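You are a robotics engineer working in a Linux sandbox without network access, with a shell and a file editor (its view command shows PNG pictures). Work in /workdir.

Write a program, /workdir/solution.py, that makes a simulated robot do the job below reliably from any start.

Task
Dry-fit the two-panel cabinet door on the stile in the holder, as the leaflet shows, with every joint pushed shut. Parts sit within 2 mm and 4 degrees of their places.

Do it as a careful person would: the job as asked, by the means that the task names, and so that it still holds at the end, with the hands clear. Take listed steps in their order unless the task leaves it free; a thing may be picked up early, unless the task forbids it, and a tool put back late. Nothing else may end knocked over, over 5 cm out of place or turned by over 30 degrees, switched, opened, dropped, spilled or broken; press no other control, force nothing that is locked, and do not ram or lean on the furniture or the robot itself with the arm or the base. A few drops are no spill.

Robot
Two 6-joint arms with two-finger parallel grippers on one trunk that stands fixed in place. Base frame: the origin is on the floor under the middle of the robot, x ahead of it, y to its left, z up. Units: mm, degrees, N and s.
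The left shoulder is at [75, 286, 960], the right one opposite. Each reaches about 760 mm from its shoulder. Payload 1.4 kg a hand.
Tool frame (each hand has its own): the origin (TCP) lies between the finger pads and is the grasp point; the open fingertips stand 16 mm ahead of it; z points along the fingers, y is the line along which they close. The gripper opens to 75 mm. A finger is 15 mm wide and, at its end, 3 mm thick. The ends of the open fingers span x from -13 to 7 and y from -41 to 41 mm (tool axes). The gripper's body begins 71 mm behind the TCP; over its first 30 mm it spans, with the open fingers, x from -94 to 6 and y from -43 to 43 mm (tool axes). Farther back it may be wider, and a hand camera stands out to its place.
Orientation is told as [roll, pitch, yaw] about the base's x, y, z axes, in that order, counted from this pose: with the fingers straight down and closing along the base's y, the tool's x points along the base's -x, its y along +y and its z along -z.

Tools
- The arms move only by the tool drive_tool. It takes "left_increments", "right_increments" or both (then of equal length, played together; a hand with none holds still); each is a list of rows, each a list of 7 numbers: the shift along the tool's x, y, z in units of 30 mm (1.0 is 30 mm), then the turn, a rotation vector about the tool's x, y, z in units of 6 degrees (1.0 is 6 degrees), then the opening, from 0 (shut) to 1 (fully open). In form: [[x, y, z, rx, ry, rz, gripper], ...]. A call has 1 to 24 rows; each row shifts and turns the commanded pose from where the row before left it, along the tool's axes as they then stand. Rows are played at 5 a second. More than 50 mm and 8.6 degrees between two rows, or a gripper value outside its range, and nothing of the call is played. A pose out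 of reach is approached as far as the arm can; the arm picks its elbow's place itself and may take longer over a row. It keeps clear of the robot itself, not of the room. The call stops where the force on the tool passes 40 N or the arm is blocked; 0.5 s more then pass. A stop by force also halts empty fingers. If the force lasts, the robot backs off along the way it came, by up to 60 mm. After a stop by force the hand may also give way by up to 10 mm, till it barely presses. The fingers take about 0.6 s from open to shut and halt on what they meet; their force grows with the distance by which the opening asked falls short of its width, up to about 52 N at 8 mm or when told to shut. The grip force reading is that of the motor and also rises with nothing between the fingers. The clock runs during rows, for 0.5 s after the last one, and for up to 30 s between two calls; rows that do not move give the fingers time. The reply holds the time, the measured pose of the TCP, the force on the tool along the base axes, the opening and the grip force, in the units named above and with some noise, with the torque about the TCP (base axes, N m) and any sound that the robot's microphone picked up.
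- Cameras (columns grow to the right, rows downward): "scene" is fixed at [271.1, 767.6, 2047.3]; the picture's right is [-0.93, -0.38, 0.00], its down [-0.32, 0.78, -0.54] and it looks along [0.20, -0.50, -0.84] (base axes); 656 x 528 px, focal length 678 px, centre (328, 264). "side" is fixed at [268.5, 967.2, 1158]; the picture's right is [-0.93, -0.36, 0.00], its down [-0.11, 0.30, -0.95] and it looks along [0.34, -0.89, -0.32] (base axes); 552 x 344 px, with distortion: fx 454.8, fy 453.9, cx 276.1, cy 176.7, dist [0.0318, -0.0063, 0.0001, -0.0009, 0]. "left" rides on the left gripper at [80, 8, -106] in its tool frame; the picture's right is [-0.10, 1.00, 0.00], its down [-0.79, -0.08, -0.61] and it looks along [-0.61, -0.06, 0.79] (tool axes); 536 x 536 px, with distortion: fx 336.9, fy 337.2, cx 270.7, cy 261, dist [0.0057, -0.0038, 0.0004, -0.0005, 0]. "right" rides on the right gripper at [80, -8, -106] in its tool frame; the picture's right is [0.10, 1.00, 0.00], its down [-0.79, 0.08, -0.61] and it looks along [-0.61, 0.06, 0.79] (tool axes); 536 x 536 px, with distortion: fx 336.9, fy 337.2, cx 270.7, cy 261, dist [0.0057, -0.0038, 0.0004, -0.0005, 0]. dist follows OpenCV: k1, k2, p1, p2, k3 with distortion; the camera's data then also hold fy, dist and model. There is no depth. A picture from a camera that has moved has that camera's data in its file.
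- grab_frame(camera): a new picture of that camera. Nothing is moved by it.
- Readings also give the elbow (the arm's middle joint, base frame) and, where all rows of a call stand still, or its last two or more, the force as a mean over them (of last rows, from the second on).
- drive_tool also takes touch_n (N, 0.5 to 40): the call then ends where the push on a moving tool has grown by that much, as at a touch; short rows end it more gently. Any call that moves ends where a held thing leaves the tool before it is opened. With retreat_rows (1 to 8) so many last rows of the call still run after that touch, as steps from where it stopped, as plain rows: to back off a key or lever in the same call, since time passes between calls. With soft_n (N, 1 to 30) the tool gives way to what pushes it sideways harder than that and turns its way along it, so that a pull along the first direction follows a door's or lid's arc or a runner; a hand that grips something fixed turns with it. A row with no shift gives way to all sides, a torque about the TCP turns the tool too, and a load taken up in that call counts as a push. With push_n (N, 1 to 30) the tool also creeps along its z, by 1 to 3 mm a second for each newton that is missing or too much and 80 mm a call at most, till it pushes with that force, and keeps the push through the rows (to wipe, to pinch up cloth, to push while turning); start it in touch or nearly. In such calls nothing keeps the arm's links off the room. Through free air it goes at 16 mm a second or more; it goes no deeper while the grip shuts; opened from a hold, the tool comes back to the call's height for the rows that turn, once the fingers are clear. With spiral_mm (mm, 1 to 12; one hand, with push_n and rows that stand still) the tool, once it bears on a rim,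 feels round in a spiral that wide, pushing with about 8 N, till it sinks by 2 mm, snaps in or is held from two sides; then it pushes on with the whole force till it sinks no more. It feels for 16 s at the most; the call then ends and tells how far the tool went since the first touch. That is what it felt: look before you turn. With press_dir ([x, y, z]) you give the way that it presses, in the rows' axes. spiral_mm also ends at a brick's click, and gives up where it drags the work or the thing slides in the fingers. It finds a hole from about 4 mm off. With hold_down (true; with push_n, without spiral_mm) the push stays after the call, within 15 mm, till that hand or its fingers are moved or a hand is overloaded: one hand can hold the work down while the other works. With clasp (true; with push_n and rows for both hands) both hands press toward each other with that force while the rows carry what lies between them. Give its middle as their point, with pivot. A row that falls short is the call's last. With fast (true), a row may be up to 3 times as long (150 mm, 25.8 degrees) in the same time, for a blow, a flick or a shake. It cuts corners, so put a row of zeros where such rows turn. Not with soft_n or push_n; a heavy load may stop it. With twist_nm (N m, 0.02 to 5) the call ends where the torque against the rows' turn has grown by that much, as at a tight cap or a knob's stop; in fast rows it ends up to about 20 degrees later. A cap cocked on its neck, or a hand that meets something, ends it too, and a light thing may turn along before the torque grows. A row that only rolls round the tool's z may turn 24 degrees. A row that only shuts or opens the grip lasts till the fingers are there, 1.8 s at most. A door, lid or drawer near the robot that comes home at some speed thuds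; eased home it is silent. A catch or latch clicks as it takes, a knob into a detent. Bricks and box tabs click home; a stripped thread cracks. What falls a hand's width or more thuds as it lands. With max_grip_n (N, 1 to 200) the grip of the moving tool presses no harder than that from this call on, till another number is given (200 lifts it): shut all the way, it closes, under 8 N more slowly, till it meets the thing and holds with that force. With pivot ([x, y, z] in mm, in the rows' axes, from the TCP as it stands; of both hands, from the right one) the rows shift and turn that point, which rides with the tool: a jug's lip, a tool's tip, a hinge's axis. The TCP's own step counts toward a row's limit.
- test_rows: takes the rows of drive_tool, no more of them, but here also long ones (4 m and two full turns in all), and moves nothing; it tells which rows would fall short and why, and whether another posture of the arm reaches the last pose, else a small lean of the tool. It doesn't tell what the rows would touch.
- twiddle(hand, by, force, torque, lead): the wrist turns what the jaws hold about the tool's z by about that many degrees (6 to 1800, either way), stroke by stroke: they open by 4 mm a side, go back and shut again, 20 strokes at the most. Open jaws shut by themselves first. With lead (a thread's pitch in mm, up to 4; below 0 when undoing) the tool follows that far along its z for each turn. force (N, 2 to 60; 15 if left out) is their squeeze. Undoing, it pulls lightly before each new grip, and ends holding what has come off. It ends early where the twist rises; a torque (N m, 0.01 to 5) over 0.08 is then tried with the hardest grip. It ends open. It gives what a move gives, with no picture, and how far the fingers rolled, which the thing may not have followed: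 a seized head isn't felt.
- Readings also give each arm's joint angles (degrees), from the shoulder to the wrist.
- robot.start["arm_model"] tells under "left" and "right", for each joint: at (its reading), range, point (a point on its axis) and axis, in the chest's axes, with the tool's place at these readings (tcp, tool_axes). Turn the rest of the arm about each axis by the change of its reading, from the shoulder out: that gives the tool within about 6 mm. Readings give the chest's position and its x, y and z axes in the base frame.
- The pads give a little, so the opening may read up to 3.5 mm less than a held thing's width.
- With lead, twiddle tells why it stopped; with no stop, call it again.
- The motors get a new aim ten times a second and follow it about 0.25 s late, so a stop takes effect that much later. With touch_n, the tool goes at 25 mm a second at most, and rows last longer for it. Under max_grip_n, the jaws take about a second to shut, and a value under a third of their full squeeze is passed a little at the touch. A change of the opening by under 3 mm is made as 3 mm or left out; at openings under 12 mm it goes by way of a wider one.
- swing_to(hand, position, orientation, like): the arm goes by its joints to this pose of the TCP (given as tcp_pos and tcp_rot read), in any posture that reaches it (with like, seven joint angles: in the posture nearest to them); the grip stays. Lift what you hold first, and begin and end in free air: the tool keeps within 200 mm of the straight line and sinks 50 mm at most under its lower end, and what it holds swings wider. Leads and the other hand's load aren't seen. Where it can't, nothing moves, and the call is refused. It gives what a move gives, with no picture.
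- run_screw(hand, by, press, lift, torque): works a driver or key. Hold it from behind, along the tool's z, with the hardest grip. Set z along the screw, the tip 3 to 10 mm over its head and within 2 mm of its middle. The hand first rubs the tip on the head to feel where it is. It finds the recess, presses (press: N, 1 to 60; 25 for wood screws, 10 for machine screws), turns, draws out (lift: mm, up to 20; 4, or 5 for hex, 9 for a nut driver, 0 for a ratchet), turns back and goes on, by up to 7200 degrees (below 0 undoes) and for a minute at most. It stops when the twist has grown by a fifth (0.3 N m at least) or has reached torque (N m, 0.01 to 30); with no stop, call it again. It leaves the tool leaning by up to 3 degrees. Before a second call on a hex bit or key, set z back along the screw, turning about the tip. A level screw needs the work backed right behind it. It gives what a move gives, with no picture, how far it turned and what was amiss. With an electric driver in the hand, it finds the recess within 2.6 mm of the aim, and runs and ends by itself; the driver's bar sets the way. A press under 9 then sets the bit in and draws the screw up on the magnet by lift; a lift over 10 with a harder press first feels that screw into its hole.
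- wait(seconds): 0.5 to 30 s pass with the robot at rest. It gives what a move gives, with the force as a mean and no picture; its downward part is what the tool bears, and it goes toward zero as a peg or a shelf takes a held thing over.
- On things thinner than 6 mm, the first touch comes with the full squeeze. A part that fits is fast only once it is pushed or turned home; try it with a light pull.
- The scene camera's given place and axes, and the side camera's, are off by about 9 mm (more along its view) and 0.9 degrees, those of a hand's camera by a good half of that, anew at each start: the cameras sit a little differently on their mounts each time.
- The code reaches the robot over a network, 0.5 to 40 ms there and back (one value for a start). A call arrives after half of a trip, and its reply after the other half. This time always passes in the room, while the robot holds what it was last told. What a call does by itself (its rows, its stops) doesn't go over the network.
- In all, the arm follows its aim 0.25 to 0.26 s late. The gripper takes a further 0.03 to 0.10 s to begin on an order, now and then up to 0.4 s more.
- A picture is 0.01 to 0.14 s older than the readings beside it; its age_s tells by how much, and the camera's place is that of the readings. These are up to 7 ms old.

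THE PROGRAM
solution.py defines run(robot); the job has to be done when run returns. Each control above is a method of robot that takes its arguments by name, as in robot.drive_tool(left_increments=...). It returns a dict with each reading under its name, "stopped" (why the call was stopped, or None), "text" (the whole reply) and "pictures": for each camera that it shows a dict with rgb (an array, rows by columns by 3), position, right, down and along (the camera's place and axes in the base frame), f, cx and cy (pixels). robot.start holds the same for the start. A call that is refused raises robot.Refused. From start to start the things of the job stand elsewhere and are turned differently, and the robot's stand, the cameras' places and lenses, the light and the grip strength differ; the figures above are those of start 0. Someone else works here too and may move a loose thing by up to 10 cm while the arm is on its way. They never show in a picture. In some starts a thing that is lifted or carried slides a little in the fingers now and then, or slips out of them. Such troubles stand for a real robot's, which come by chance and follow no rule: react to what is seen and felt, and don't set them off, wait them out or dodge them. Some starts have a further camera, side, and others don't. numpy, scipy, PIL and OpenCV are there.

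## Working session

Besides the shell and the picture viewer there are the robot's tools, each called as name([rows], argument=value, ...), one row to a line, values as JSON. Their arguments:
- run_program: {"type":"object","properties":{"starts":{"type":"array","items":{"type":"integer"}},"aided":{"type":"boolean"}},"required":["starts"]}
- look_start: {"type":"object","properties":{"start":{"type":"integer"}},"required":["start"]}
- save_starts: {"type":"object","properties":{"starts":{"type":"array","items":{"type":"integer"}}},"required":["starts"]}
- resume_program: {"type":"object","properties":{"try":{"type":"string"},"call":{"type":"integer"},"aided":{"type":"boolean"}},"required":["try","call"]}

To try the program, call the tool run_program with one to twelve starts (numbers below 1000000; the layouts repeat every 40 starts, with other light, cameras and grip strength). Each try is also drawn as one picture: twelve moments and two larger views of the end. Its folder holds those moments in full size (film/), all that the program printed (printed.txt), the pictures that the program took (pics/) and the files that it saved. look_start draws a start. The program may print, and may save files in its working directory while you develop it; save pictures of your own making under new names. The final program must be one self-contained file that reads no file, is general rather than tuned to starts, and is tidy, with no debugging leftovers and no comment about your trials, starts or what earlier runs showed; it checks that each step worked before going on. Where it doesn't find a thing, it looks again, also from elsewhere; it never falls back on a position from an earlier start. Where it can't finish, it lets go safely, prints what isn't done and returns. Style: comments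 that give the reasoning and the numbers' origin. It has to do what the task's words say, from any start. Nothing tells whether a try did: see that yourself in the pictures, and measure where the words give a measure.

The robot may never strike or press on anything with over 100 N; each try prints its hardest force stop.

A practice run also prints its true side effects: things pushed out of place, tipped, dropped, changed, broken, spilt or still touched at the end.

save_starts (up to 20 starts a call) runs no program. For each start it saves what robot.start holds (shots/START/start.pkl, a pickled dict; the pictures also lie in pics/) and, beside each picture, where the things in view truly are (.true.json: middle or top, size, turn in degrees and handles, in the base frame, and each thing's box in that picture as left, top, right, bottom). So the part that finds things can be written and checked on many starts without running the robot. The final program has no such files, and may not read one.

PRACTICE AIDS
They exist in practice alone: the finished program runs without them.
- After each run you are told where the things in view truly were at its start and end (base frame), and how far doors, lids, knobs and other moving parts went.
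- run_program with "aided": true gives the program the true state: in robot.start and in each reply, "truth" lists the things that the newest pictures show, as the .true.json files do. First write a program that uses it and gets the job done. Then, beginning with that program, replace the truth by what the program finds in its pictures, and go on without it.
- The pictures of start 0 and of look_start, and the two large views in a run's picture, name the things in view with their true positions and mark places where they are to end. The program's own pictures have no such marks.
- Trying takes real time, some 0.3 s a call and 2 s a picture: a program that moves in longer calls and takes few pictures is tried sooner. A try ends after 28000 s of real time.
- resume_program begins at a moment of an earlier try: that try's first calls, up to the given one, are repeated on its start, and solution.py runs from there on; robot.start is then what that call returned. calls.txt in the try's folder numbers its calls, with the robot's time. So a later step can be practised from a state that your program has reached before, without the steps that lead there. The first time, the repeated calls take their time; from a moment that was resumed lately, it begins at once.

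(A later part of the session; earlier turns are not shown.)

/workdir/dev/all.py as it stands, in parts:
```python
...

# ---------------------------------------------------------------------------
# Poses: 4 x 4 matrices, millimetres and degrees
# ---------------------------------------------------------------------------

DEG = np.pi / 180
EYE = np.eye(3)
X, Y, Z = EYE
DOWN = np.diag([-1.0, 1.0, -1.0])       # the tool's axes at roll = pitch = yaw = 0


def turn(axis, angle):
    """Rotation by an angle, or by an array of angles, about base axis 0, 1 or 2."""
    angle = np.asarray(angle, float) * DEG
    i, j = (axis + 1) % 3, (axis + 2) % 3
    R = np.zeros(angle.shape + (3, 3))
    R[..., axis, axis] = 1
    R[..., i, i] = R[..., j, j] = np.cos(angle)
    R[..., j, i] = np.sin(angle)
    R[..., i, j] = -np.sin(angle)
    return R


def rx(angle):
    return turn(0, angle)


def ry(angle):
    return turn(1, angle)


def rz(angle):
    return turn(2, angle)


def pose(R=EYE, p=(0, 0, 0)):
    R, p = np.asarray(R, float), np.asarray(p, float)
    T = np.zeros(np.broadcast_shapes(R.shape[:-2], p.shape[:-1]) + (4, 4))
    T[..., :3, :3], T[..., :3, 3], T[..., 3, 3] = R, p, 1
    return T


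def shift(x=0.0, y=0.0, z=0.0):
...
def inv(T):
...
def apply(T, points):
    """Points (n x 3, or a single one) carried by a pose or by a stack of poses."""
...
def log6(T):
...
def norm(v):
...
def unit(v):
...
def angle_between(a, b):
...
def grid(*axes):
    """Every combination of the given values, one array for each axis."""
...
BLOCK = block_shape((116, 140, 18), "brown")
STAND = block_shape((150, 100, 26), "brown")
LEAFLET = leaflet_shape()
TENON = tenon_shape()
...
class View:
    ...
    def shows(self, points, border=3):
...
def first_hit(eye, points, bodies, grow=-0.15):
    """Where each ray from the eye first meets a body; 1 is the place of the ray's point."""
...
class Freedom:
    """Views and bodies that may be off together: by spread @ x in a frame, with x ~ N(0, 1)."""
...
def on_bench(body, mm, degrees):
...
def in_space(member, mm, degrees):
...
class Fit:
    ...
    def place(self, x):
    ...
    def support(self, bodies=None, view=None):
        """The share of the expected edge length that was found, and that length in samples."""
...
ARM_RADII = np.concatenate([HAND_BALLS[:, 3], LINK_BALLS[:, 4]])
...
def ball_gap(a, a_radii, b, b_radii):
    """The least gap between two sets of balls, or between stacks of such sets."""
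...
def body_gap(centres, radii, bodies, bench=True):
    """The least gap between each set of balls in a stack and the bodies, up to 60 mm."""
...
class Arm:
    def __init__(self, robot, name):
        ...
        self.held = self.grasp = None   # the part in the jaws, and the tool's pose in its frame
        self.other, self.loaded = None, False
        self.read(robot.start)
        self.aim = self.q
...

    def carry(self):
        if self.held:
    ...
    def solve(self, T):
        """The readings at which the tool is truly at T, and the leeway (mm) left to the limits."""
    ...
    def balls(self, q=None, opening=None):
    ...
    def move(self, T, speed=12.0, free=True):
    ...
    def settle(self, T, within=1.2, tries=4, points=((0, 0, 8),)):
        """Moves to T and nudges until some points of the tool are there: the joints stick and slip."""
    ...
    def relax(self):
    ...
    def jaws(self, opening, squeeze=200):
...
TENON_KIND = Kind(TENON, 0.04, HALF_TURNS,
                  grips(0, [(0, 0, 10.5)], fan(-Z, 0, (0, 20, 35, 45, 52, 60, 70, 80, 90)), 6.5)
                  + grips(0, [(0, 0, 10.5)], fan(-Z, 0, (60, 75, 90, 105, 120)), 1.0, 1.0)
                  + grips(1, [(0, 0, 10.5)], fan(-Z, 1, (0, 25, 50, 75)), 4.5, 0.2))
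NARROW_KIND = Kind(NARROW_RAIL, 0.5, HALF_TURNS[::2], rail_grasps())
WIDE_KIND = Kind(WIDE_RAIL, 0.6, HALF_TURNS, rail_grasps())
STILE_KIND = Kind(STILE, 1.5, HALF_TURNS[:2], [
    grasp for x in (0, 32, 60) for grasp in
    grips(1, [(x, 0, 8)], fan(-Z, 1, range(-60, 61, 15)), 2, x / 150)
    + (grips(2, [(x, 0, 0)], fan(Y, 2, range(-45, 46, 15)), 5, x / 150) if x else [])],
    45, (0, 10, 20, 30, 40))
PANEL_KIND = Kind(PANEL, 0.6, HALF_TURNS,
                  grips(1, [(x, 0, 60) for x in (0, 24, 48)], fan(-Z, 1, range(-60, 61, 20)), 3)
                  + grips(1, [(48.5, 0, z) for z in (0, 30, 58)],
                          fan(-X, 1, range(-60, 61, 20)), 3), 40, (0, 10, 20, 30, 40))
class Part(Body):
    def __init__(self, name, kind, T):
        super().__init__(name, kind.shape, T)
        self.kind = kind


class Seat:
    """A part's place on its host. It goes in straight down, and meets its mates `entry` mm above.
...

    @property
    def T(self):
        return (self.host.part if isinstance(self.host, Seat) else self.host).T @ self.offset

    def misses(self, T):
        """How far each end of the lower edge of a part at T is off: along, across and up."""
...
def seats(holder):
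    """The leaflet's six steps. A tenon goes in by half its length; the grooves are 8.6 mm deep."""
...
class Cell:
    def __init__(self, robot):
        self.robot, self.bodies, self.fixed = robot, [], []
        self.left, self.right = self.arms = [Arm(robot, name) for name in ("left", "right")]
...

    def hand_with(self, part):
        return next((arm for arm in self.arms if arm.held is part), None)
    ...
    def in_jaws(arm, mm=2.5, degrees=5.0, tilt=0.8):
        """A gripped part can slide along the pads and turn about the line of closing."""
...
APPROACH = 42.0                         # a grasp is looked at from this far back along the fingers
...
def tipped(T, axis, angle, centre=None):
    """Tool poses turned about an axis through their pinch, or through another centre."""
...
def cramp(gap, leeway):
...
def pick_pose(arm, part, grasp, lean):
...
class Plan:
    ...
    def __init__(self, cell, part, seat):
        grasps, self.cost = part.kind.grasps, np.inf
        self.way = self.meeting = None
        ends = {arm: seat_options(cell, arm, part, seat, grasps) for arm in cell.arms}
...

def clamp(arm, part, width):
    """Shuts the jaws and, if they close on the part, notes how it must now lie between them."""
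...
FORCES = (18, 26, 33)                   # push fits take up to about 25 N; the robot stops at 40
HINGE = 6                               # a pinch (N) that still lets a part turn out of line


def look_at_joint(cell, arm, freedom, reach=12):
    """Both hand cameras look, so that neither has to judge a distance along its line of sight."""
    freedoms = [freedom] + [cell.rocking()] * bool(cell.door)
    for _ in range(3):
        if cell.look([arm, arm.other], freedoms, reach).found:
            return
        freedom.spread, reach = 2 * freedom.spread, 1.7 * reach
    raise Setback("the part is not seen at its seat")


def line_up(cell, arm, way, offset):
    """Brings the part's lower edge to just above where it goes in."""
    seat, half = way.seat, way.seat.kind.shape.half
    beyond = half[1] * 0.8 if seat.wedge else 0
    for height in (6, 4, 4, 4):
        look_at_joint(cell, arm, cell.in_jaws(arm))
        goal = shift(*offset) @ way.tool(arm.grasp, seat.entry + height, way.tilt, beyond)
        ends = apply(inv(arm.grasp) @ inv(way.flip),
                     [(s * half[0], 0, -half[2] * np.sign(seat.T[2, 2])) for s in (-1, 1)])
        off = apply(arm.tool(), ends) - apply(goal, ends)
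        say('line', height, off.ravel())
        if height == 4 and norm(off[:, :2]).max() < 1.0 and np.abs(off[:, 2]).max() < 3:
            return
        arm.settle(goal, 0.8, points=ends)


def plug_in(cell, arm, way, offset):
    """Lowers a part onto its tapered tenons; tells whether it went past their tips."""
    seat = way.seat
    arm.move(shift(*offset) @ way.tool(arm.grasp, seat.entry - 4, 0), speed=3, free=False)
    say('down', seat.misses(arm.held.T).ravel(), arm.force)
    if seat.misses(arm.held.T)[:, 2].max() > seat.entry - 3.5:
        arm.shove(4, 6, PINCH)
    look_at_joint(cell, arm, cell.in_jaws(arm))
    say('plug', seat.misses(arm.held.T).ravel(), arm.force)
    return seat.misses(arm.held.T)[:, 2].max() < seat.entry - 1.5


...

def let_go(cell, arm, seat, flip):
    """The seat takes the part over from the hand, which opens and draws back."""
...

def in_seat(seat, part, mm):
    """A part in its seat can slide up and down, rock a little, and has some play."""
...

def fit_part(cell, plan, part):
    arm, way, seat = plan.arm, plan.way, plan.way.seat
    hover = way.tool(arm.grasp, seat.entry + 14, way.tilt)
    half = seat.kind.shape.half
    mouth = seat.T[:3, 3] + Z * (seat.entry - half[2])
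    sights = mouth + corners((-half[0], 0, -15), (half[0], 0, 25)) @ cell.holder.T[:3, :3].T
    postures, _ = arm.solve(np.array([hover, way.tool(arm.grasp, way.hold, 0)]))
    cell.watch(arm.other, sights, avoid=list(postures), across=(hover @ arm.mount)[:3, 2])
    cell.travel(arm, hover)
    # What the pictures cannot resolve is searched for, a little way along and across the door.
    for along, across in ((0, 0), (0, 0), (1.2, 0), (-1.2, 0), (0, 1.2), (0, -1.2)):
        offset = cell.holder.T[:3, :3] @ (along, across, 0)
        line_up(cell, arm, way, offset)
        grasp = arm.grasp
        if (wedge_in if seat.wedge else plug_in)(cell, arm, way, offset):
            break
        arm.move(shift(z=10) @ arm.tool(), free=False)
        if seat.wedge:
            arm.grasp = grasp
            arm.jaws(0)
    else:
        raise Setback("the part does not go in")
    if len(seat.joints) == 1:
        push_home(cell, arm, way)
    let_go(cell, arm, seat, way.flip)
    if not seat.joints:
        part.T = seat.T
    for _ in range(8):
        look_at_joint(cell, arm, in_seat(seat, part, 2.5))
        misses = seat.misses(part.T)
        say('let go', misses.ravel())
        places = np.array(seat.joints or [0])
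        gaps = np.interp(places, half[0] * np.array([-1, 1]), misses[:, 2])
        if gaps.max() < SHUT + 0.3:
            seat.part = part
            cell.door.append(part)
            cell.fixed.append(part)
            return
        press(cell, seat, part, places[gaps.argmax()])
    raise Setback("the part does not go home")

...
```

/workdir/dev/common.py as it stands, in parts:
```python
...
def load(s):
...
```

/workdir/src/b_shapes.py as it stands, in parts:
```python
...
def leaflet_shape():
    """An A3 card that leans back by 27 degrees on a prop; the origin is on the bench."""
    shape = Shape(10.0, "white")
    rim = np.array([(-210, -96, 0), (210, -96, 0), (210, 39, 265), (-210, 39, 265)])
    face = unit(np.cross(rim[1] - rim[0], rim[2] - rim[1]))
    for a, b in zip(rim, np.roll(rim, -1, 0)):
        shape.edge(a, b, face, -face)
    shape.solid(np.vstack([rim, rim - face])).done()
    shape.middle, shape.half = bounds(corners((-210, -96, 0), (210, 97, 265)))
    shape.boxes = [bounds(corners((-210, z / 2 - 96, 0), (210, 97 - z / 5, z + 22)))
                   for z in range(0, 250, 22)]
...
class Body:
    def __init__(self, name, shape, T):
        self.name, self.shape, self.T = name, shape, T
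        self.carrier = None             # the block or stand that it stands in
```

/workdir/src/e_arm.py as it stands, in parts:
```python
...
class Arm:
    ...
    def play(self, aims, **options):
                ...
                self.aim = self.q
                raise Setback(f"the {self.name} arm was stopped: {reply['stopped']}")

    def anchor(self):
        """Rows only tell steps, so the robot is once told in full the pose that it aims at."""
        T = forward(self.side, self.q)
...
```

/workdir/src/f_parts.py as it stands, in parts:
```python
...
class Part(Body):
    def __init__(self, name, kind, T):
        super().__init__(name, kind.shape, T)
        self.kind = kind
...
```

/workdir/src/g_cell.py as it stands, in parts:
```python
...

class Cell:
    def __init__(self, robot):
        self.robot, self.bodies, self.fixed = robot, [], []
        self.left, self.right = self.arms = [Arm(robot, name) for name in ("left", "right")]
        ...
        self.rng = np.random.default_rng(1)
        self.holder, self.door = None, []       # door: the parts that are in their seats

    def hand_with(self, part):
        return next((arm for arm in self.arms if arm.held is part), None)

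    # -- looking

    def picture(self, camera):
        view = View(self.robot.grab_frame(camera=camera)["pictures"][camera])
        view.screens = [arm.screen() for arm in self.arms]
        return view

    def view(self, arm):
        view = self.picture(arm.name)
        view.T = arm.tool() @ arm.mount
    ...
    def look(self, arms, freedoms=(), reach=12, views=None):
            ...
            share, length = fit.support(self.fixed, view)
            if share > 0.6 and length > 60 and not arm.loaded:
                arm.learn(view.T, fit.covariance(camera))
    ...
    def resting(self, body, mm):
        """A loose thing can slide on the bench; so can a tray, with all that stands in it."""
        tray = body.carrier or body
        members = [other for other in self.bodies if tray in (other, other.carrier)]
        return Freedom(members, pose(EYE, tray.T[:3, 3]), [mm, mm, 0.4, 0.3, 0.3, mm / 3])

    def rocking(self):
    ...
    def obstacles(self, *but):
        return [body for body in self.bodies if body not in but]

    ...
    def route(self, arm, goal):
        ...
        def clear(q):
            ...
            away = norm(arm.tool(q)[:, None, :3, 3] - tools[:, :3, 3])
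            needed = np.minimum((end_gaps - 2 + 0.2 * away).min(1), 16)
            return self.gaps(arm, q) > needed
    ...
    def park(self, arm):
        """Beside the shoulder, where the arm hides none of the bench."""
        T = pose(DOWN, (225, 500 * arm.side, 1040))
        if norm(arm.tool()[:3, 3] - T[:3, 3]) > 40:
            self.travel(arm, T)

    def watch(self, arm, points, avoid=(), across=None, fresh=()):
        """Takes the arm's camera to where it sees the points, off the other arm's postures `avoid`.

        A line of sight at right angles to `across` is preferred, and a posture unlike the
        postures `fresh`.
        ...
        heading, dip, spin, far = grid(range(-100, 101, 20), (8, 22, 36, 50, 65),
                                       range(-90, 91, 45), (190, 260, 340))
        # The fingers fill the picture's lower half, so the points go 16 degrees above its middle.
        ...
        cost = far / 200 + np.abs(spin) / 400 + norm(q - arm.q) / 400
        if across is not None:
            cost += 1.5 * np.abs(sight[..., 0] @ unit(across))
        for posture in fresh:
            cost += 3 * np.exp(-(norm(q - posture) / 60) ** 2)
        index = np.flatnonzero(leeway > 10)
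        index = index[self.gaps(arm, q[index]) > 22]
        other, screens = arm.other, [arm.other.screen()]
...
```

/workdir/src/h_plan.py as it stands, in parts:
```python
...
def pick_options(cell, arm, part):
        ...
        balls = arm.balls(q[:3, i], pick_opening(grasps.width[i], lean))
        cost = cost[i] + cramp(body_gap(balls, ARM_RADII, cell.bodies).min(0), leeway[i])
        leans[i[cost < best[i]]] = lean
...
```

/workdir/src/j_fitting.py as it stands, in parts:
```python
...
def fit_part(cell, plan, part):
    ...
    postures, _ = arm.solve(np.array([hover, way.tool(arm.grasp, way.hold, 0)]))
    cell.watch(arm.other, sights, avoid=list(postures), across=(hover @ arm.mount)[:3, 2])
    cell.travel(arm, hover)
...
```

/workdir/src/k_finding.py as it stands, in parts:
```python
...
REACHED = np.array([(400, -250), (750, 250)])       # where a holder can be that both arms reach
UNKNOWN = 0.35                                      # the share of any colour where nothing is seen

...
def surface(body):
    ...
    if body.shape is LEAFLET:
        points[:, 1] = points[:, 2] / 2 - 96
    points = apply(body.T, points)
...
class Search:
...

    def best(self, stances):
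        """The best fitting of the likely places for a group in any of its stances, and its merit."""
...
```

View /workdir/dev/m.png

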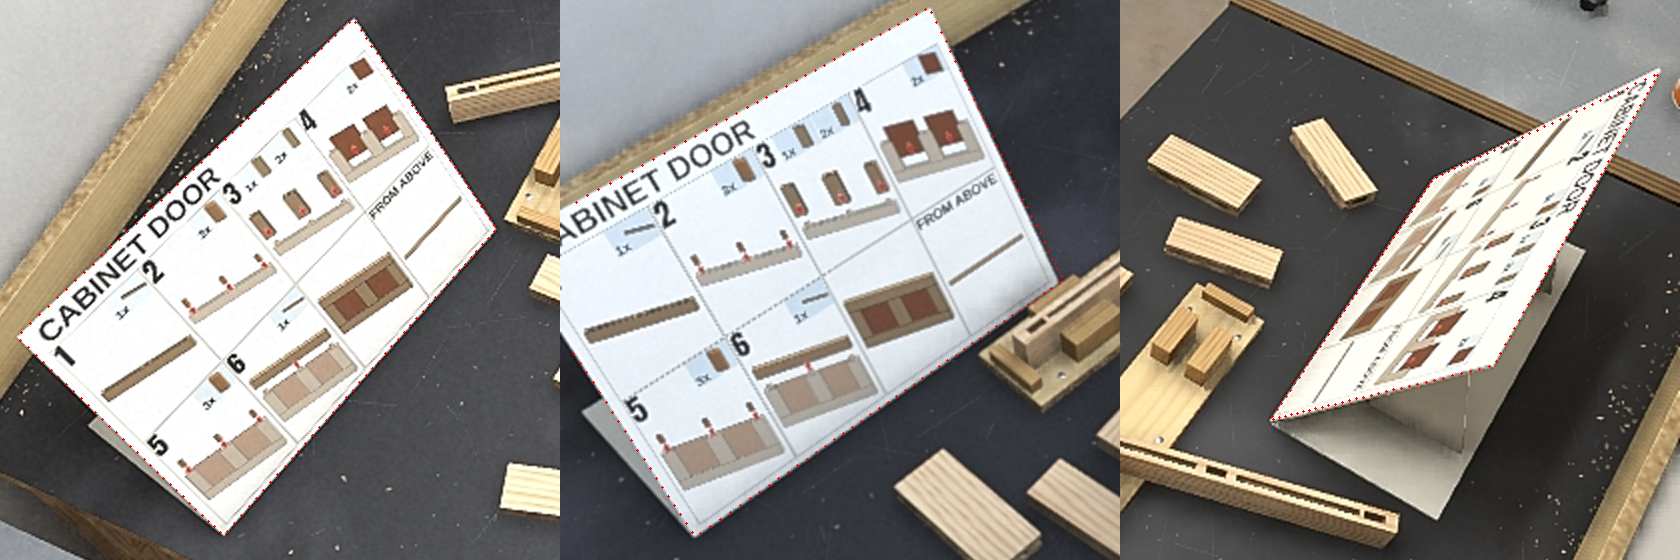

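```bash
cd /workdir && python3 - <<'E'
def sub(path,a,b,n=1):
    s=open(path).read(); assert a in s,(path,a); open(path,'w').write(s.replace(a,b) if n==0 else s.replace(a,b,n))
sub('src/b_shapes.py','leans back by 27 degrees','leans back by 30 degrees')
sub('src/b_shapes.py','(210, 39, 265), (-210, 39, 265)','(210, 52, 259), (-210, 52, 259)')
sub('src/b_shapes.py','        shape.edge(a, b, face, -face)\n','        out = 0.01 * unit(np.cross(b - a, face))\n        shape.edge(a, b, out + face, out - face)\n')
sub('src/b_shapes.py','(-210, z / 2 - 96, 0), (210, 97 - z / 5, z + 22)','(-210, 0.57 * z - 96, 0), (210, 97 - z / 7, z + 22)')
sub('src/b_shapes.py','''        self.name, self.shape, self.T = name, shape, T
        self.carrier = None             # the block or stand that it stands in''','''        self.name, self.shape, self.T = name, shape, T
        self.carrier = carrier          # the block or stand that it stands in''')
sub('src/b_shapes.py','def __init__(self, name, shape, T):','def __init__(self, name, shape, T, carrier=None):')
sub('src/f_parts.py','''    def __init__(self, name, kind, T):
        super().__init__(name, kind.shape, T)''','''    def __init__(self, name, kind, T=np.eye(4), carrier=None):
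        super().__init__(name, kind.shape, T, carrier)''')
sub('src/k_finding.py','points[:, 2] / 2 - 96','0.57 * points[:, 2] - 96')
# cell
sub('src/g_cell.py','''        self.holder, self.door = None, []       # door: the parts that are in their seats
''','''        self.holder, self.door = None, []       # door: the parts that are in their seats
        self.missing = []                       # groups of bodies whose place is not known
        self.keep_out = [zone((-150, -460, 0), (160, 460, 850))]        # the robot's own trunk

    def group(self, body):
        """A body by itself, or a tray followed by all that stands in it."""
        tray = body.carrier or body
        return [tray] + [other for other in self.bodies if other.carrier is tray]

    def lose(self, body):
        group = self.group(body)
        self.bodies[:] = [other for other in self.bodies if other not in group]
        self.missing.append(group)
''')
sub('src/g_cell.py','''

class Cell:''','''PARKED = np.array([-85, 0, 88, 80, 90, 0.0])    # beside the shoulder, hiding none of the bench


def zone(lo, hi):
    middle, half = bounds(corners(lo, hi))
    return Body("zone", block_shape(2 * half), shift(*middle))


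class Cell:''')
sub('src/g_cell.py','''        tray = body.carrier or body
        members = [other for other in self.bodies if tray in (other, other.carrier)]
        return Freedom(members, pose(EYE, tray.T[:3, 3]), [mm, mm, 0.4, 0.3, 0.3, mm / 3])
''','''        group = self.group(body)
        return Freedom(group, pose(EYE, group[0].T[:3, 3]), [mm, mm, 0.4, 0.3, 0.3, mm / 3])

    def loose(self, part, mm):
        """The ways in which a part that waits for its turn may be off; in a tray it may lean too."""
        foot = part.T @ shift(z=-part.shape.half[2])
        return [self.resting(part, mm)] + [Freedom([part], foot, [1, 0.3, 0.3, 2, 0.3, 0.3])
                                           ] * bool(part.carrier)
''')
sub('src/g_cell.py','return [body for body in self.bodies if body not in but]','return [body for body in self.bodies + self.keep_out if body not in but]')
sub('src/g_cell.py','''        """Beside the shoulder, where the arm hides none of the bench."""
        T = pose(DOWN, (225, 500 * arm.side, 1040))
        if norm(arm.tool()[:3, 3] - T[:3, 3]) > 40:
            self.travel(arm, T)
''','''        if norm(arm.q - PARKED) > 12:
            arm.local = np.eye(4)
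            self.travel(arm, arm.tool(PARKED))
''')
sub('src/g_cell.py','avoid=(), across=None, fresh=()','avoid=(), across=(), fresh=(), ranges=(190, 260, 340)')
sub('src/g_cell.py','range(-90, 91, 45), (190, 260, 340))','range(-90, 91, 45), ranges)')
sub('src/g_cell.py','''        if across is not None:
            cost += 1.5 * np.abs(sight[..., 0] @ unit(across))
''','''        for way in across:
            cost += 1.5 * np.abs(sight[..., 0] @ way)
''')
sub('src/g_cell.py','A line of sight at right angles to `across` is preferred','A line of sight at right angles to the ways `across` is preferred')
sub('src/g_cell.py','self.gaps(arm, q[index]) > 22]','self.gaps(arm, q[index]) > (22 if arm.sightings else 55)]')
sub('src/g_cell.py','''            needed = np.minimum((end_gaps - 2 + 0.2 * away).min(1), 16)''','''            needed = np.minimum((end_gaps - 2 + 0.2 * away).min(1), 16 if arm.sightings else 45)''')
sub('src/g_cell.py','''            if share > 0.6 and length > 60 and not arm.loaded:''','''            if share > 0.6 and length > 60 and not arm.loaded:''')
sub('src/j_fitting.py','across=(hover @ arm.mount)[:3, 2])','across=[(hover @ arm.mount)[:3, 2]])')
sub('src/h_plan.py','body_gap(balls, ARM_RADII, cell.bodies)','body_gap(balls, ARM_RADII, cell.obstacles())')
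sub('src/e_arm.py','''                raise Setback(f"the {self.name} arm was stopped: {reply['stopped']}")
''','''                raise Setback(f"the {self.name} arm was stopped: {reply['stopped']}")
            if "out of reach" in reply["text"]:
                self.anchor()
''')
s=open('src/k_finding.py').read()
i=s.index('    def best(self, stances):')
s=s[:i]+'''    def merit(self, group, colours, mm=6):
        """Fits a group to the picture; near 1 if all its edges and its colours are there."""
        lead = group[0]
        freedom = Freedom(group, pose(EYE, lead.T[:3, 3]),
                          [mm, mm, mm / 6, 0.3, 0.3, 1.3 * mm / norm(lead.shape.half) / DEG])
        scene = list(dict.fromkeys(self.cell.bodies + group))
        share, length = Fit([self.view], group, scene, [freedom], mm).support()
        return share * length / (length + 2) * np.sqrt(self.filling(colours, group, 0 * EYE)[0])

    def gone(self, group):
        """Whether a group should show in the picture, and does not."""
        points, eye = surface(group[0]), self.view.T[:3, 3]
        others = [body for body in self.cell.bodies if body not in group] + self.view.screens
        if (self.view.shows(points) & (first_hit(eye, points, others) > 1)).mean() < 0.6:
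            return False
        before = [body.T for body in group]
        merit = self.merit(group, self.colours)
        say('still', group[0].name, '%.2f' % merit, norm(before[0][:3, 3] - group[0].T[:3, 3]).round())
        for body, T in zip(group, before):      # what the hands' cameras told is more exact
            body.T = T
        return merit < 0.8 * FOUND

    def find(self, group):
        """Puts the group at the best of its likely places, in any of its stances."""
        colours, cell = self.uncovered(), self.cell
        rivals = [(self.merit(guess, colours), guess) for stance in stances(group)
                  for guess in self.guesses(colours, stance, 4)]
        if group[0].shape is STILE and not cell.door:
            seated = [Body("", STILE, cell.holder.T)]
            rivals.append((self.merit(seated, self.colours, 1), seated))
        rivals = [rival for rival in rivals if not overlaps(rival[1][0], cell.bodies)]
        merit, found = max(rivals, key=lambda rival: rival[0], default=(0, None))
        say('find', group[0].name, '%.2f' % merit, found and log6(found[0].T))
        if merit > FOUND:
            for body, twin in zip(group, found):
                body.T = twin.T
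            cell.bodies += group
            cell.missing.remove(group)


def stances(group):
    """The ways in which a group can rest on the bench, each placed at the origin."""
    lead = group[0]
    if not isinstance(lead, Part):
        return [carried(group, shift(z=lead.T[2, 3]) @ inv(lead.T))]
    turns = (rx(90), EYE) if lead.shape in (STILE, PANEL) else (rx(90), EYE, ry(90))
    return [[Body(lead.name, lead.shape, pose(R, Z * (TABLE + up + np.abs(R[2]) @ lead.shape.half)))]
            for R in turns for up in ((0, 12) if lead.shape is STILE else (0,))]


def overlaps(body, others):
    """Whether a body's core runs through one of the others."""
    axis = body.shape.half.argmax()
    core = body.shape.middle + np.outer(np.linspace(-0.8, 0.8, 20), EYE[axis] * body.shape.half)
    return body_gap(apply(body.T, core), np.zeros(20), others, bench=False) < 0


def fixed_view(cell, camera):
    """A picture from a camera of the room, which is first set right against the holder."""
    view = cell.picture(camera)
    mount = Freedom([view], view.T, [9, 9, 15, 0.9, 0.9, 0.9])
    if camera in cell.cameras:
        view.T = cell.cameras[camera]
    elif cell.holder:
        Fit([view], cell.bodies, cell.bodies, [mount], 25)
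    return view


def searches(cell):
    """One picture after the other: from the room's cameras, then from the hands'."""
    for camera in ("scene", "side"):
        if camera in cell.robot.start["pictures"]:
            yield Search(cell, fixed_view(cell, camera))
    for y, x in itertools.product((0, 300, -300), (-90, 110)) if cell.holder else ():
        arm = cell.right if y < 0 else cell.left
        with contextlib.suppress(Setback):
            calibrate(cell, arm)
            cell.watch(arm, cell.holder.T[:3, 3] + (x, y, 0) + corners((-90, -130, -30), (90, 130, -30)),
                       across=[X / 2, Y / 2], ranges=(340, 420))
            views = [cell.view(arm)]
            cell.look([arm], views=views)
            yield Search(cell, views[0])
            cell.park(arm)


def survey(cell):
    """Checks that everything is still where it was, and searches for what is not."""
    for arm in cell.arms:
        cell.park(arm)
    for count, search in enumerate(searches(cell)):
        for body in list(cell.bodies) if count == 0 else ():
            if not body.carrier and body not in cell.fixed and search.gone(cell.group(body)):
                cell.lose(body)
        # Big things come first, as a small one may look like a piece of a big one.
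        for group in sorted(cell.missing, key=lambda group: -norm(group[0].shape.half)):
            search.find(group)
        if not cell.missing:
            return


def find_holder(cell):
    """All else is measured from the holder, so an error in its place does no harm."""
    group = [Body("holder", HOLDER, shift(z=TABLE + 34.5))]
    cell.missing.append(group)
    for camera in ["scene", "side"] * 2:
        if camera in cell.robot.start["pictures"] and group in cell.missing:
            view = fixed_view(cell, camera)
            Search(cell, view).find(group)
    if group in cell.missing:
        raise Setback("the holder is not found")
    cell.holder, cell.fixed = group[0], group
    Fit([view], group, group, [on_bench(cell.holder, 30, 3),
                               Freedom([view], view.T, [9, 9, 15, 0.9, 0.9, 0.9])], 6)
    cell.cameras[camera] = view.T
    # Other people's benches adjoin on both sides, and odds and ends stand along the back.
    x, y, _ = cell.holder.T[:3, 3]
    cell.keep_out += [zone((x - 300, y + side * 650, 0), (x + 500, y + side * 1400, 930))
                      for side in (-1, 1)] + [zone((x + 300, y - 650, 0), (x + 900, y + 650, 1500))]


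def calibrate(cell, arm):
    """Learns where the arm's camera and fingers truly are, from five views of the holder."""
    if not arm.sightings:
        cell.find_fingers(arm)
    postures = []
    while len(arm.sightings) < 5:
        if len(postures) == 10:
            raise Setback(f"the {arm.name} camera does not find the holder")
        cell.watch(arm, apply(cell.holder.T, np.outer((-150, -50, 50, 150), X)), fresh=postures)
        postures.append(arm.q)
        cell.look([arm], [], 30 if arm.sightings else 70)


def inspect(cell, part):
    """A close look from the side shows just how a part lies, and which face has the grooves."""
    axis, postures = part.shape.half.argmax(), []
    rolls = {STILE: range(0, 360, 30), NARROW_RAIL: (0, 180)}.get(part.shape, (0,))
    arms = sorted(cell.arms, key=lambda arm: -arm.side * (part.T[1, 3] - cell.holder.T[1, 3]))
    for arm in (arms[0], arms[0], arms[1], arms[0]):
        cell.park(arm.other)
        try:
            cell.watch(arm, apply(part.T, part.shape.vertices), fresh=postures,
                       across=[part.T[:3, axis], Z / 2] * (len(rolls) > 1))
        except Setback:
            continue
        postures.append(arm.q)
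        views, start, rivals = [cell.view(arm)], part.T, []
        cell.look([arm], views=views)
        for roll in rolls:
            part.T = start @ pose(turn(axis, roll))
            # It may also be propped up on something.
            freedoms = cell.loose(part, 12) + [Freedom([part], part.T, [2, 2, 2, *(1 + 7 * EYE[axis])])
                                               ] * (part.carrier is None)
            fit = Fit(views, cell.group(part), cell.bodies, freedoms, 30)
            rivals.append((fit.evidence([part]), fit.support()[0], {b: b.T for b in cell.group(part)}))
            fit.place(0 * fit.x)
        evidence, share, poses = max(rivals, key=lambda rival: rival[0])
        other = [e for e, _, rival in rivals if rival[part][:3, 2 * (axis == 0)]
                 @ poses[part][:3, 2 * (axis == 0)] < 0.7]
        say('inspect', part.name, arm.name, 'share %.2f' % share, np.array([r[0] for r in rivals]), log6(poses[part]))
        part.T = start
        if share > 0.6:
            for body, T in poses.items():
                body.T = T
            if evidence > max(other, default=0) + 3:
                for body in cell.bodies:
                    if not (body.carrier or body in cell.fixed or body in poses):
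                        Fit(views, cell.group(body), cell.bodies, [cell.resting(body, 4)], 10)
                return
    cell.lose(part)
    raise Setback(f"the {part.name} is not seen clearly")
'''
s=s.replace('''UNKNOWN = 0.35 ''','''FOUND = 0.42                                        # true finds have a merit of 0.5 to 0.9
UNKNOWN = 0.35 ''')
open('src/k_finding.py','w').write(s)
sub('src/g_cell.py','''        self.missing = [] ''','''        self.cameras = {}                       # the poses of the room's cameras, once known
        self.missing = [] ''')
E
sed -n 1,40p dev/t9.py | cut -c1-200
```

```text
from sim import *
for n in map(int,sys.argv[1:]):
    cell=Cell(Fake(n)); h=HOLD[n][1]; h=np.round((h[:2]-[-3,-10])/50)*50+[-3,-10]; W=world(cell,truth(n),h); out=[]; t0=time.time()
    for a in cell.arms: a.q=a.solve(pose(DOWN,(225,500*a.side,1040)))[0]
    pool=W['stile']+W['rail']+W['tenon']+W['panel']
    for s in seats(cell.holder):
        c=[p for p in pool if p.kind is s.kind]
        if not c: out.append(s.name+':none'); continue
        p=max(c,key=lambda p:p.T[0,3]+1000*abs(p.T[2,2])) if s.name=='stile' else min(c,key=lambda p:p.T[0,3])
        if s.name=='stile' and norm(p.T[:3,3]-s.T[:3,3])<4: out.append('in')
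        else:
            P=Plan(cell,p,s); e=min((seat_options(cell,a,p,s,p.kind.grasps) for a in cell.arms),key=lambda o:o[0].min()); w=e[1][e[0].argmin()]
            out.append('%s:%.1f'%(s.name[0],P.cost)+('' if s.kind not in (STILE_KIND,PANEL_KIND) else '(%s,%s,%s)'%(int(P.lean) if np.isfinite(P.cost) else '-',w and w.lean,w and w.hold)))
        pool.remove(p); p.T=s.T
    print(n,h.astype(int),' '.join(out),'%.0fs'%(time.time()-t0),flush=True)
```

```bash
cd /workdir && cat > dev/ed.py <<'E'
def sub(path,a,b,n=1):
    path='/workdir/src/'+[f for f in __import__('os').listdir('/workdir/src') if f.startswith(path+'_')][0]
    s=open(path).read(); assert a in s,(path,a); open(path,'w').write(s.replace(a,b) if n==0 else s.replace(a,b,n))
def cut(path,start,end,new):
    """replace from `start` up to (not including) `end` (None: end of file)"""
    path='/workdir/src/'+[f for f in __import__('os').listdir('/workdir/src') if f.startswith(path+'_')][0]
    s=open(path).read(); i=s.index(start); j=s.index(end,i+1) if end else len(s); open(path,'w').write(s[:i]+new+s[j:])
E
PYTHONPATH=dev python3 - <<'E'
from ed import *
sub('f','''        self.kind = kind

''','''        self.kind = kind
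        self.home = carrier and (carrier, inv(carrier.T) @ T)       # its place in its tray

''')
sub('f','''    def misses(self, T):''','''    def flip(self, part):
        """How a part that is at least started into this seat is turned in it, or else None."""
        misses = self.misses(part.T)
        if part.kind is self.kind and np.abs(misses[:, :2]).max() < 4 and (
                -4 < misses[:, 2].max() < self.entry - 1):
            return next((flip for flip in part.kind.flips
                         if norm(log6(inv(self.T @ flip) @ part.T)[3:]) < 12), None)

    def gaps(self, T):
        """How far each joint stands open."""
        ends = self.kind.shape.half[0] * np.array([-1, 1])
        return np.interp(self.joints or [0], ends, self.misses(T)[:, 2])

    def misses(self, T):''')
cut('i','def clamp(',None,'''HINGE = 6                               # a pinch (N) that still lets a part turn out of line


def clamp(arm, part, width, squeeze=200):
    """Shuts the jaws and, if they close on the part, notes how it must now lie between them."""
    before = part.T
    arm.jaws(0, squeeze)
    if not -4.5 < arm.width - width < (2.5 if squeeze > HINGE else 12):
        raise Setback(f"the jaws did not close on the {part.name}")
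    grasp = inv(before) @ arm.tool()
    closing = grasp[:3, 1]
    axis = EYE[np.abs(closing).argmax()] * np.sign(closing[np.abs(closing).argmax()])
    grasp = tipped(grasp, unit(np.cross(closing, axis)), angle_between(closing, axis))
    grasp[:3, 3] -= axis * (axis @ grasp[:3, 3])
    arm.other.held, part.carrier = None, None
    arm.held, arm.grasp, arm.gripped = part, grasp, width


def close_in(cell, arm, goal, freedoms):
    """Brings the open jaws round a part in two stages, each after a look."""
    for stop, mm, reach in ((APPROACH / 2, 8, 30), (0, 2, 10)):
        if not cell.look([arm], freedoms(mm), reach).found:
            raise Setback("the part is not where it was")
        off = log6(inv(goal()) @ arm.tool())[:3]
        if norm(off[:2]) > 3:
            arm.move(goal() @ shift(z=off[2]))
        arm.settle(goal() @ shift(z=-stop))


def take(cell, plan, part):
    arm, grasp = plan.arm, plan.grasp

    def goal():
        return pick_pose(arm, part, grasp.T, plan.lean)

    cell.park(arm.other)
    arm.jaws(pick_opening(grasp.width, plan.lean))
    cell.travel(arm, goal() @ shift(z=-APPROACH))
    close_in(cell, arm, goal, lambda mm: cell.loose(part, mm))
    # A leaning hand must not force a part round while it is still in its slot.
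    lifted, gentle = shift(z=part.kind.lift) @ goal(), plan.lean and part.carrier
    clamp(arm, part, grasp.width, HINGE if gentle else 200)
    say('clamped', arm.width, log6(inv(grasp.T) @ arm.grasp))
    arm.move(lifted, free=False)
    if gentle:
        arm.jaws(0)
    cell.look([arm], [cell.in_jaws(arm)], 20)


def hand_over(cell, plan, part):
    giver, taker, taken = plan.arm, plan.arm.other, plan.taken
    if ball_gap(giver.balls(giver.solve(plan.meeting @ giver.grasp)[0]), ARM_RADII,
                taker.balls(), ARM_RADII) < 60:
        cell.park(taker)
    cell.travel(giver, plan.meeting @ giver.grasp)
    taker.jaws(pick_opening(taken.width, 0) - 4)
    cell.travel(taker, part.T @ taken.T @ shift(z=-APPROACH))
    close_in(cell, taker, lambda: part.T @ taken.T, lambda mm: [in_space(part, mm, mm / 2)])
    clamp(taker, part, taken.width)
    giver.jaws(giver.width + 16)
    giver.move(giver.tool() @ shift(z=-APPROACH))
    cell.look([taker], [cell.in_jaws(taker)], 20)


def put_down(cell, arm):
    """Lays the held part on a free spot of the bench, as flat as the grasp allows."""
    part, count = arm.held, 3000
    R = (rz(cell.rng.uniform(0, 360, count)) @ rx(15 * cell.rng.integers(24, size=count))
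         @ ry(90 * cell.rng.integers(4, size=count)))
    places = cell.holder.T[:3, 3] + cell.rng.uniform((-190, -500, 0), (100, 500, 0), (count, 3))
    places[:, 2] = TABLE + np.abs(R[:, 2]) @ part.shape.half
    T = pose(R, places)
    q, leeway = arm.solve(np.array([T, shift(z=30) @ T]) @ arm.grasp)
    i = np.flatnonzero(leeway.min(0) > 5)
    room = body_gap(apply(T[i], part.kind.balls), part.kind.radii, cell.obstacles(part), bench=False)
    gap = body_gap(arm.balls(q[0, i], arm.width + 14), ARM_RADII, cell.obstacles(part))
    cost = places[i, 2] / 5 - room / 20 + cramp(np.minimum(gap, room - 8), leeway.min(0)[i])
    if not np.isfinite(cost).any():
        raise Setback(f"there is no room to put the {part.name} down")
    goal = T[i[cost.argmin()]] @ arm.grasp
    cell.park(arm.other)
    cell.travel(arm, shift(z=30) @ goal)
    arm.move(shift(z=-2) @ goal, speed=4, free=False)
    let_go(arm)


def let_go(arm):
    arm.relax()
    arm.held = None
    arm.jaws(arm.width + 14)
    arm.move(arm.tool() @ shift(z=-32), free=False)
''')
sub('e','''        self.other, self.loaded = None, False
''','''        self.gripped = 0.0              # the part's width between the jaws
        self.other, self.loaded = None, False
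''')
sub('j','''HINGE = 6                               # a pinch (N) that still lets a part turn out of line
''','')
cut('j','def let_go(','def in_seat(','')
cut('j','def fit_part(',None,'''def fit_part(cell, plan, part):
    arm, way, seat = plan.arm, plan.way, plan.way.seat
    hover = way.tool(arm.grasp, seat.entry + 14, way.tilt)
    half = seat.kind.shape.half
    mouth = seat.T[:3, 3] + Z * (seat.entry - half[2])
    sights = mouth + corners((-half[0], 0, -15), (half[0], 0, 25)) @ cell.holder.T[:3, :3].T
    postures, _ = arm.solve(np.array([hover, way.tool(arm.grasp, way.hold, 0)]))
    cell.watch(arm.other, sights, avoid=list(postures), across=[(hover @ arm.mount)[:3, 2]])
    cell.travel(arm, hover)
    # What the pictures cannot resolve is searched for, a little way along and across the door.
    for along, across in ((0, 0), (0, 0), (1.2, 0), (-1.2, 0), (0, 1.2), (0, -1.2)):
        offset = cell.holder.T[:3, :3] @ (along, across, 0)
        line_up(cell, arm, way, offset)
        grasp, above = arm.grasp, arm.tool()
        try:
            if (wedge_in if seat.wedge else plug_in)(cell, arm, way, offset):
                break
        except Setback:
            if arm.slipped():
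                raise
        arm.move(shift(z=above[2, 3] - arm.tool()[2, 3] + 3) @ arm.tool(), free=False)
        if seat.wedge:
            arm.grasp = grasp
            arm.jaws(0)
    else:
        raise Setback(f"the {part.name} does not go in")
    if len(seat.joints) == 1:
        with contextlib.suppress(Setback):
            push_home(cell, arm, way)
    cell.seat(seat, part, way.flip)
    let_go(arm)
    if not seat.joints:
        part.T = seat.T


def drive_home(cell, seat):
    """Looks at a part in its seat, and presses on the widest joint until all are shut."""
    part = seat.part
    for _ in range(8):
        look_at_joint(cell, cell.left, in_seat(seat, part, 2.5))
        say('seated', seat.name, seat.misses(part.T).ravel())
        gaps = seat.gaps(part.T)
        if seat.flip(part) is None:
            raise Setback(f"the {part.name} is not in its seat")
        if gaps.max() < SHUT + 0.3:
            return
        press(cell, seat, part, (seat.joints or [0])[gaps.argmax()])
    raise Setback(f"the {part.name} does not go home")
''')
sub('e','''    def carry(self):''','''    def slipped(self):
        return self.held and self.width < self.gripped - 4.5

    def carry(self):''')
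sub('g','''    def hand_with(self, part):''','''    def seat(self, seat, part, flip):
        """From now on the part counts as a piece of the door, with the axes of its seat."""
        seat.part, part.T = part, part.T @ inv(flip)
        for arm in self.arms:
            if arm.held is part:
                arm.grasp = flip @ arm.grasp
        self.door.append(part)

    def hand_with(self, part):''')
sub('g','''        group = self.group(body)
        self.bodies[:] = [other for other in self.bodies if other not in group]
''','''        group = self.group(body)
        for bodies in (self.bodies, self.door):
            bodies[:] = [other for other in bodies if other not in group]
''')
sub('g','self.robot, self.bodies, self.fixed = robot, [], []','self.robot, self.bodies = robot, []')
sub('g','''    def group(self, body):''','''    @property
    def fixed(self):
        return [self.holder, *self.door]

    def group(self, body):''')
sub('k','cell.holder, cell.fixed = group[0], group','cell.holder = group[0]')
sub('k','''        if group[0].shape is STILE and not cell.door:
            seated = [Body("", STILE, cell.holder.T)]
            rivals.append((self.merit(seated, self.colours, 1), seated))
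        rivals = [rival for rival in rivals if not overlaps(rival[1][0], cell.bodies)]
''','''        lead, tray = group[0], None
        rivals = [rival for rival in rivals if not overlaps(rival[1][0], cell.bodies)]
        # A part may also be in the seat that is next to be filled, or have dropped back into its tray.
        places = [(seat.T, None) for seat in cell.open_seats()[:1] if seat.kind.shape is lead.shape]
        if isinstance(lead, Part) and lead.home and lead.home[0] in cell.bodies:
            places.append((lead.home[0].T @ lead.home[1], lead.home[0]))
        for T, tray in places:
            guess = [Body(lead.name, lead.shape, T, tray)]
            if not overlaps(guess[0], [body for body in cell.bodies if body.shape is lead.shape]):
                rivals.append((self.merit(guess, self.colours, 1.5), guess))
''')
sub('k','lead, tray = group[0], None','lead = group[0]')
sub('k','''                body.T = twin.T
''','''                body.T = twin.T
            lead.carrier = found[0].carrier
''')
sub('g','''    def seat(self, seat, part, flip):''','''    def open_seats(self):
        return [seat for seat in self.seats if seat.part not in self.door]

    def seat(self, seat, part, flip):''')
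sub('g','''        self.cameras = {} ''','''        self.seats = []
        self.cameras = {} ''')
sub('k','''    cell.holder = group[0]
''','''    cell.holder = group[0]
    cell.seats = seats(cell.holder)
''')
sub('h','''        grasps, self.cost = part.kind.grasps, np.inf
''','''        self.part, grasps, self.cost = part, part.kind.grasps, np.inf
''')
open('src/l_job.py','w').write('''

# ---------------------------------------------------------------------------
# The job
# ---------------------------------------------------------------------------

ATTEMPTS = 8                            # at one seat


def kit():
    """All that is to be found on the bench, in groups that move as one."""
    def tray(name, shape, part, kind, places):
        body = Body(name, shape, shift(z=TABLE + shape.half[2]))
        return [body] + [Part(part, kind, shift(x, y, TABLE + z), body) for x, y, z in places]

    return [[Body("leaflet", LEAFLET, shift(z=TABLE))],
            tray("stand", STAND, "panel", PANEL_KIND, [(0, -28, 78), (0, 28, 78)]),
            tray("block", BLOCK, "tenon", TENON_KIND, zip(*grid((-32.5, 32.5), (-50, 0, 50), [25]))),
            *([Part(name, kind)] for name, kind in [("stile", STILE_KIND), ("rail", NARROW_KIND)] * 2
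              + [("rail", WIDE_KIND)])]


def choose(cell, seat):
    """The loose part that is to go into the seat."""
    parts = [body for body in cell.bodies if body.shape is seat.kind.shape and body not in cell.door]
    if not parts or any(group[0].shape is LEAFLET for group in cell.missing):
        raise Setback("not found: " + ", ".join(group[0].name for group in cell.missing))
    if seat.kind is STILE_KIND:
        # A stile on or behind the holder must go first: later it could not be got at.
        if len(parts) + bool(cell.door) < 2:
            raise Setback("the second stile is not found")
        return max(parts, key=lambda part: apply(part.T, STILE.vertices)[:, 0].max()
                   - 3 * body_gap(apply(part.T, STILE_KIND.balls), STILE_KIND.radii, [cell.holder],
                                  bench=False))
    started = [part for part in parts if seat.flip(part) is not None]
    return started[0] if started else min(parts, key=lambda part: min(
        pick_options(cell, arm, part)[0].min() for arm in cell.arms)
        + norm(part.T[:2, 3] - seat.T[:2, 3]) / 1000)


def fill(cell, seat):
    """Goes on from whatever state the work is in, until the seat holds its part."""
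    for _ in range(6):
        part = cell.left.held or cell.right.held
        if not part:
            survey(cell)
            for arm in cell.arms:
                calibrate(cell, arm)
            part = choose(cell, seat)
            inspect(cell, part)
            if (flip := seat.flip(part)) is not None:
                return cell.seat(seat, part, flip)
        plan = Plan(cell, part, seat)
        if np.isinf(plan.cost):
            if cell.hand_with(part):
                put_down(cell, cell.hand_with(part))
            raise Setback(f"no grasp gets the {part.name} into its seat")
        say('plan %.1f' % plan.cost, plan.arm.name, log6(plan.grasp.T), plan.lean, plan.way and (plan.way.lean, plan.way.hold))
        if not cell.hand_with(part):
            take(cell, plan, part)
        elif plan.way:
            return fit_part(cell, plan, part)
        else:
            hand_over(cell, plan, part)
    raise Setback(f"the {part.name} keeps changing hands")


def regain(cell):
    """After a setback: notes what has slipped out, and gets the hands clear of what they are at."""
    for arm in cell.arms:
        if arm.slipped():
            cell.lose(arm.held)
            arm.held = None
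    for arm in sorted(cell.arms, key=lambda arm: bool(arm.held)):
        with contextlib.suppress(Setback):
            arm.relax()
            if arm.held in cell.door:
                let_go(arm)
            elif cell.gaps(arm, arm.q) < 8:
                arm.jaws(0 if arm.held else max(arm.opening, arm.width + 12))
                arm.move(shift(z=25) @ arm.tool() if arm.held else arm.tool() @ shift(z=-30), free=False)


def persist(cell, step, attempts=ATTEMPTS):
    for attempt in range(attempts):
        try:
            return step()
        except Setback as setback:
            print(f"setback: {setback}")
            say('SETBACK', setback)
            regain(cell)
            if attempt == attempts - 1:
                raise


def complete(cell, seat):
    say('=====', seat.name)
    if seat in cell.open_seats():
        fill(cell, seat)
    drive_home(cell, seat)


def run(robot):
    cell = Cell(robot)
    try:
        for arm in cell.arms:
            arm.anchor()
        persist(cell, lambda: [cell.park(arm) for arm in cell.arms])
        find_holder(cell)
        cell.missing += kit()
        for seat in cell.seats:
            persist(cell, functools.partial(complete, cell, seat))
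        print("The door is together.")
    except Setback:
        print("not done:", ", ".join(seat.name for seat in cell.open_seats()) or "the last joints")
    for arm in cell.arms:
        with contextlib.suppress(Setback):
            if arm.held:
                persist(cell, functools.partial(put_down, cell, arm), 3)
    for arm in cell.arms:
        with contextlib.suppress(Setback):
            cell.park(arm)
''')
E
cat > dev/t11.py <<'E'
from sim import *
import core
core.say=lambda *a: out.append(a[1][0].upper()+a[2])
ims=[]
for n in map(int,sys.argv[1:]):
    cell=Cell(Fake(n)); out=[]; t=time.time()
    cell.robot.grab_frame=lambda camera: cell.robot.start
    try: find_holder(cell)
    except Setback as e: print(n,e,out); continue
    cell.missing+=kit(); S=Search(cell,fixed_view(cell,'scene'))
    for g in sorted(cell.missing, key=lambda group: -norm(group[0].shape.half)): S.find(g)
    h=HOLD[n][1]; M=pose(rz(-90),(h[0],h[1],774.5))@inv(cell.holder.T); err=[]
    for b in truth_bodies(truth(n)):
        c=[norm((M@p.T)[:2,3]-b.T[:2,3]) for p in cell.bodies if p.shape is b.shape]
        if b.shape is not TENON and min(c,default=99)>8: err.append('%s:%.0f'%(b.name.split()[-1],min(c,default=999)))
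    print(n,*out,err,'%.0fs'%(time.time()-t),flush=True)
    ims.append(draw(S.view,cell.bodies))
mosaic(ims[:4],2)
E
cd dev; export OMP_NUM_THREADS=1; (python3 t11.py $(seq 0 19) > o1.txt 2>&1 &) ; sleep 1; python3 t11.py $(seq 20 39) > o2.txt 2>&1; sleep 20; cat o1.txt o2.txt
```

```text
0 H0.76 L0.64 S0.81 S0.73 B0.72 S0.58 R0.65 R0.87 R0.69 [] 19s
1 H0.58 L0.63 S0.82 S0.23 B0.86 S0.64 R0.83 R0.74 R0.72 ['stile:287'] 19s
2 H0.68 L0.61 S0.82 S0.74 B0.55 S0.60 R0.74 R0.89 R0.67 ['stile:9'] 19s
3 H0.67 L0.67 S0.91 S0.88 B0.82 S0.57 R0.48 R0.32 R0.32 ['stile:15', 'rail:999', 'rail:999', 'rail:103'] 20s
4 H0.63 L0.66 S0.93 S0.75 B0.83 S0.54 R0.72 R0.73 R0.64 [] 20s
5 H0.47 L0.70 S0.95 S0.73 B0.68 S0.47 R0.73 R0.95 R0.87 ['stile:11'] 19s
6 H0.58 L0.69 S0.94 S0.26 B0.73 S0.58 R0.80 R0.82 R0.64 ['stile:299'] 19s
7 H0.75 L0.68 S0.79 S0.74 B0.84 S0.70 R0.74 R0.73 R0.69 ['stile:9', 'rail:11'] 18s
8 H0.48 L0.69 S0.84 S0.69 B0.65 S0.57 R0.70 R0.96 R0.92 ['stile:16'] 17s
9 H0.35 H0.57 L0.77 S0.72 S0.55 B0.70 S0.63 R0.69 R0.87 R0.61 [] 17s
10 H0.80 L0.71 S0.94 S0.86 B0.73 S0.52 R0.77 R0.87 R0.67 [] 17s
11 H0.60 L0.60 S0.59 S0.30 B0.79 S0.72 R0.38 R0.74 R0.55 ['stile:284', 'stile:37', 'rail:196', 'rail:999'] 18s
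12 H0.43 L0.66 S0.78 S0.68 B0.72 S0.71 R0.71 R0.94 R0.88 [] 19s
13 H0.52 L0.66 S0.72 S0.34 B0.80 S0.63 R0.65 R0.84 R0.68 ['stile:260'] 20s
14 H0.62 L0.68 S0.93 S0.90 B0.76 S0.64 R0.66 R0.94 R0.86 [] 20s
15 H0.37 H0.43 L0.56 S0.85 S0.75 B0.61 S0.57 R0.69 R0.92 R0.85 ['panel:10', 'panel:11', 'stile:11', 'rail:24', 'rail:28', 'rail:26'] 20s
16 H0.49 L0.59 S0.94 S0.65 B0.56 S0.55 R0.74 R0.87 R0.87 ['stile:15', 'stile:14'] 19s
17 H0.65 L0.72 S0.91 S0.73 B0.81 S0.50 R0.55 R0.73 R0.42 ['rail:191', 'rail:48'] 18s
18 H0.74 L0.62 S0.72 S0.39 B0.85 S0.50 R0.67 R0.70 R0.31 ['stile:253', 'stile:10', 'rail:201'] 16s
20 H0.42 L0.67 S0.39 S0.39 B0.94 S0.59 R0.62 R0.60 R0.51 ['stile:999', 'stile:999', 'rail:252', 'rail:137'] 22s
21 H0.69 L0.65 S0.96 S0.70 B0.84 S0.64 R0.39 R0.49 R0.48 ['rail:999'] 20s
22 H0.18 H0.52 L0.59 S0.71 S0.23 B0.82 S0.47 R0.77 R0.88 R0.68 ['stile:180'] 19s
23 the holder is not found ['H0.14', 'H0.37', 'H0.14', 'H0.37']
24 H0.73 L0.70 S0.81 S0.73 B0.50 S0.57 R0.73 R0.93 R0.92 ['stile:9', 'stile:12'] 20s
25 H0.77 L0.62 S0.93 S0.62 B0.67 S0.74 R0.68 R0.91 R0.72 [] 19s
26 H0.74 L0.72 S0.95 S0.78 B0.75 S0.65 R0.74 R0.94 R0.93 [] 18s
27 H0.76 L0.77 S0.72 S0.64 B0.79 S0.59 R0.42 R0.28 R0.28 ['rail:999', 'rail:999', 'rail:999'] 19s
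28 H0.17 H0.63 L0.59 S0.66 S0.32 B0.78 S0.61 R0.41 R0.87 R0.50 ['stile:235', 'rail:196', 'block:10', 'rail:999'] 18s
29 H0.08 H0.70 L0.67 S0.47 S0.60 B0.72 S0.55 R0.64 R0.85 R0.68 ['panel:23', 'panel:23', 'stile:41', 'stile:18', 'rail:16', 'rail:17', 'stand:20', 'block:22', 'rail:18'] 17s
30 H0.48 L0.82 S0.94 S0.73 B0.80 S0.50 R0.58 R0.83 R0.59 ['stile:12', 'rail:170', 'rail:153'] 20s
31 H0.53 L0.77 S0.94 S0.88 B0.85 S0.56 R0.63 R0.42 R0.33 ['stile:10', 'rail:89', 'rail:177', 'rail:182'] 22s
32 the holder is not found ['H0.34', 'H0.35', 'H0.34', 'H0.35']
33 H0.49 L0.66 S0.84 S0.35 B0.81 S0.65 R0.85 R0.82 R0.75 ['stile:251'] 18s
34 H0.67 L0.22 S0.96 S0.95 B0.63 S0.37 R0.53 R0.57 R0.54 ['panel:999', 'panel:999', 'rail:163', 'rail:165'] 18s
35 H0.62 L0.66 S0.98 S0.92 B0.81 S0.61 R0.82 R0.68 R0.67 [] 20s
36 H0.54 L0.67 S0.75 S0.29 B0.75 S0.54 R0.65 R0.88 R0.87 ['stile:109'] 20s
37 H0.49 L0.07 S0.96 S0.85 B0.86 S0.60 R0.70 R0.67 R0.56 [] 20s
38 H0.56 L0.59 S0.86 S0.68 B0.71 S0.60 R0.71 R0.95 R0.87 ['stile:13', 'stile:12'] 19s
39 H0.68 L0.72 S0.64 S0.66 B0.64 S0.54 R0.76 R0.76 R0.73 [] 17s
```

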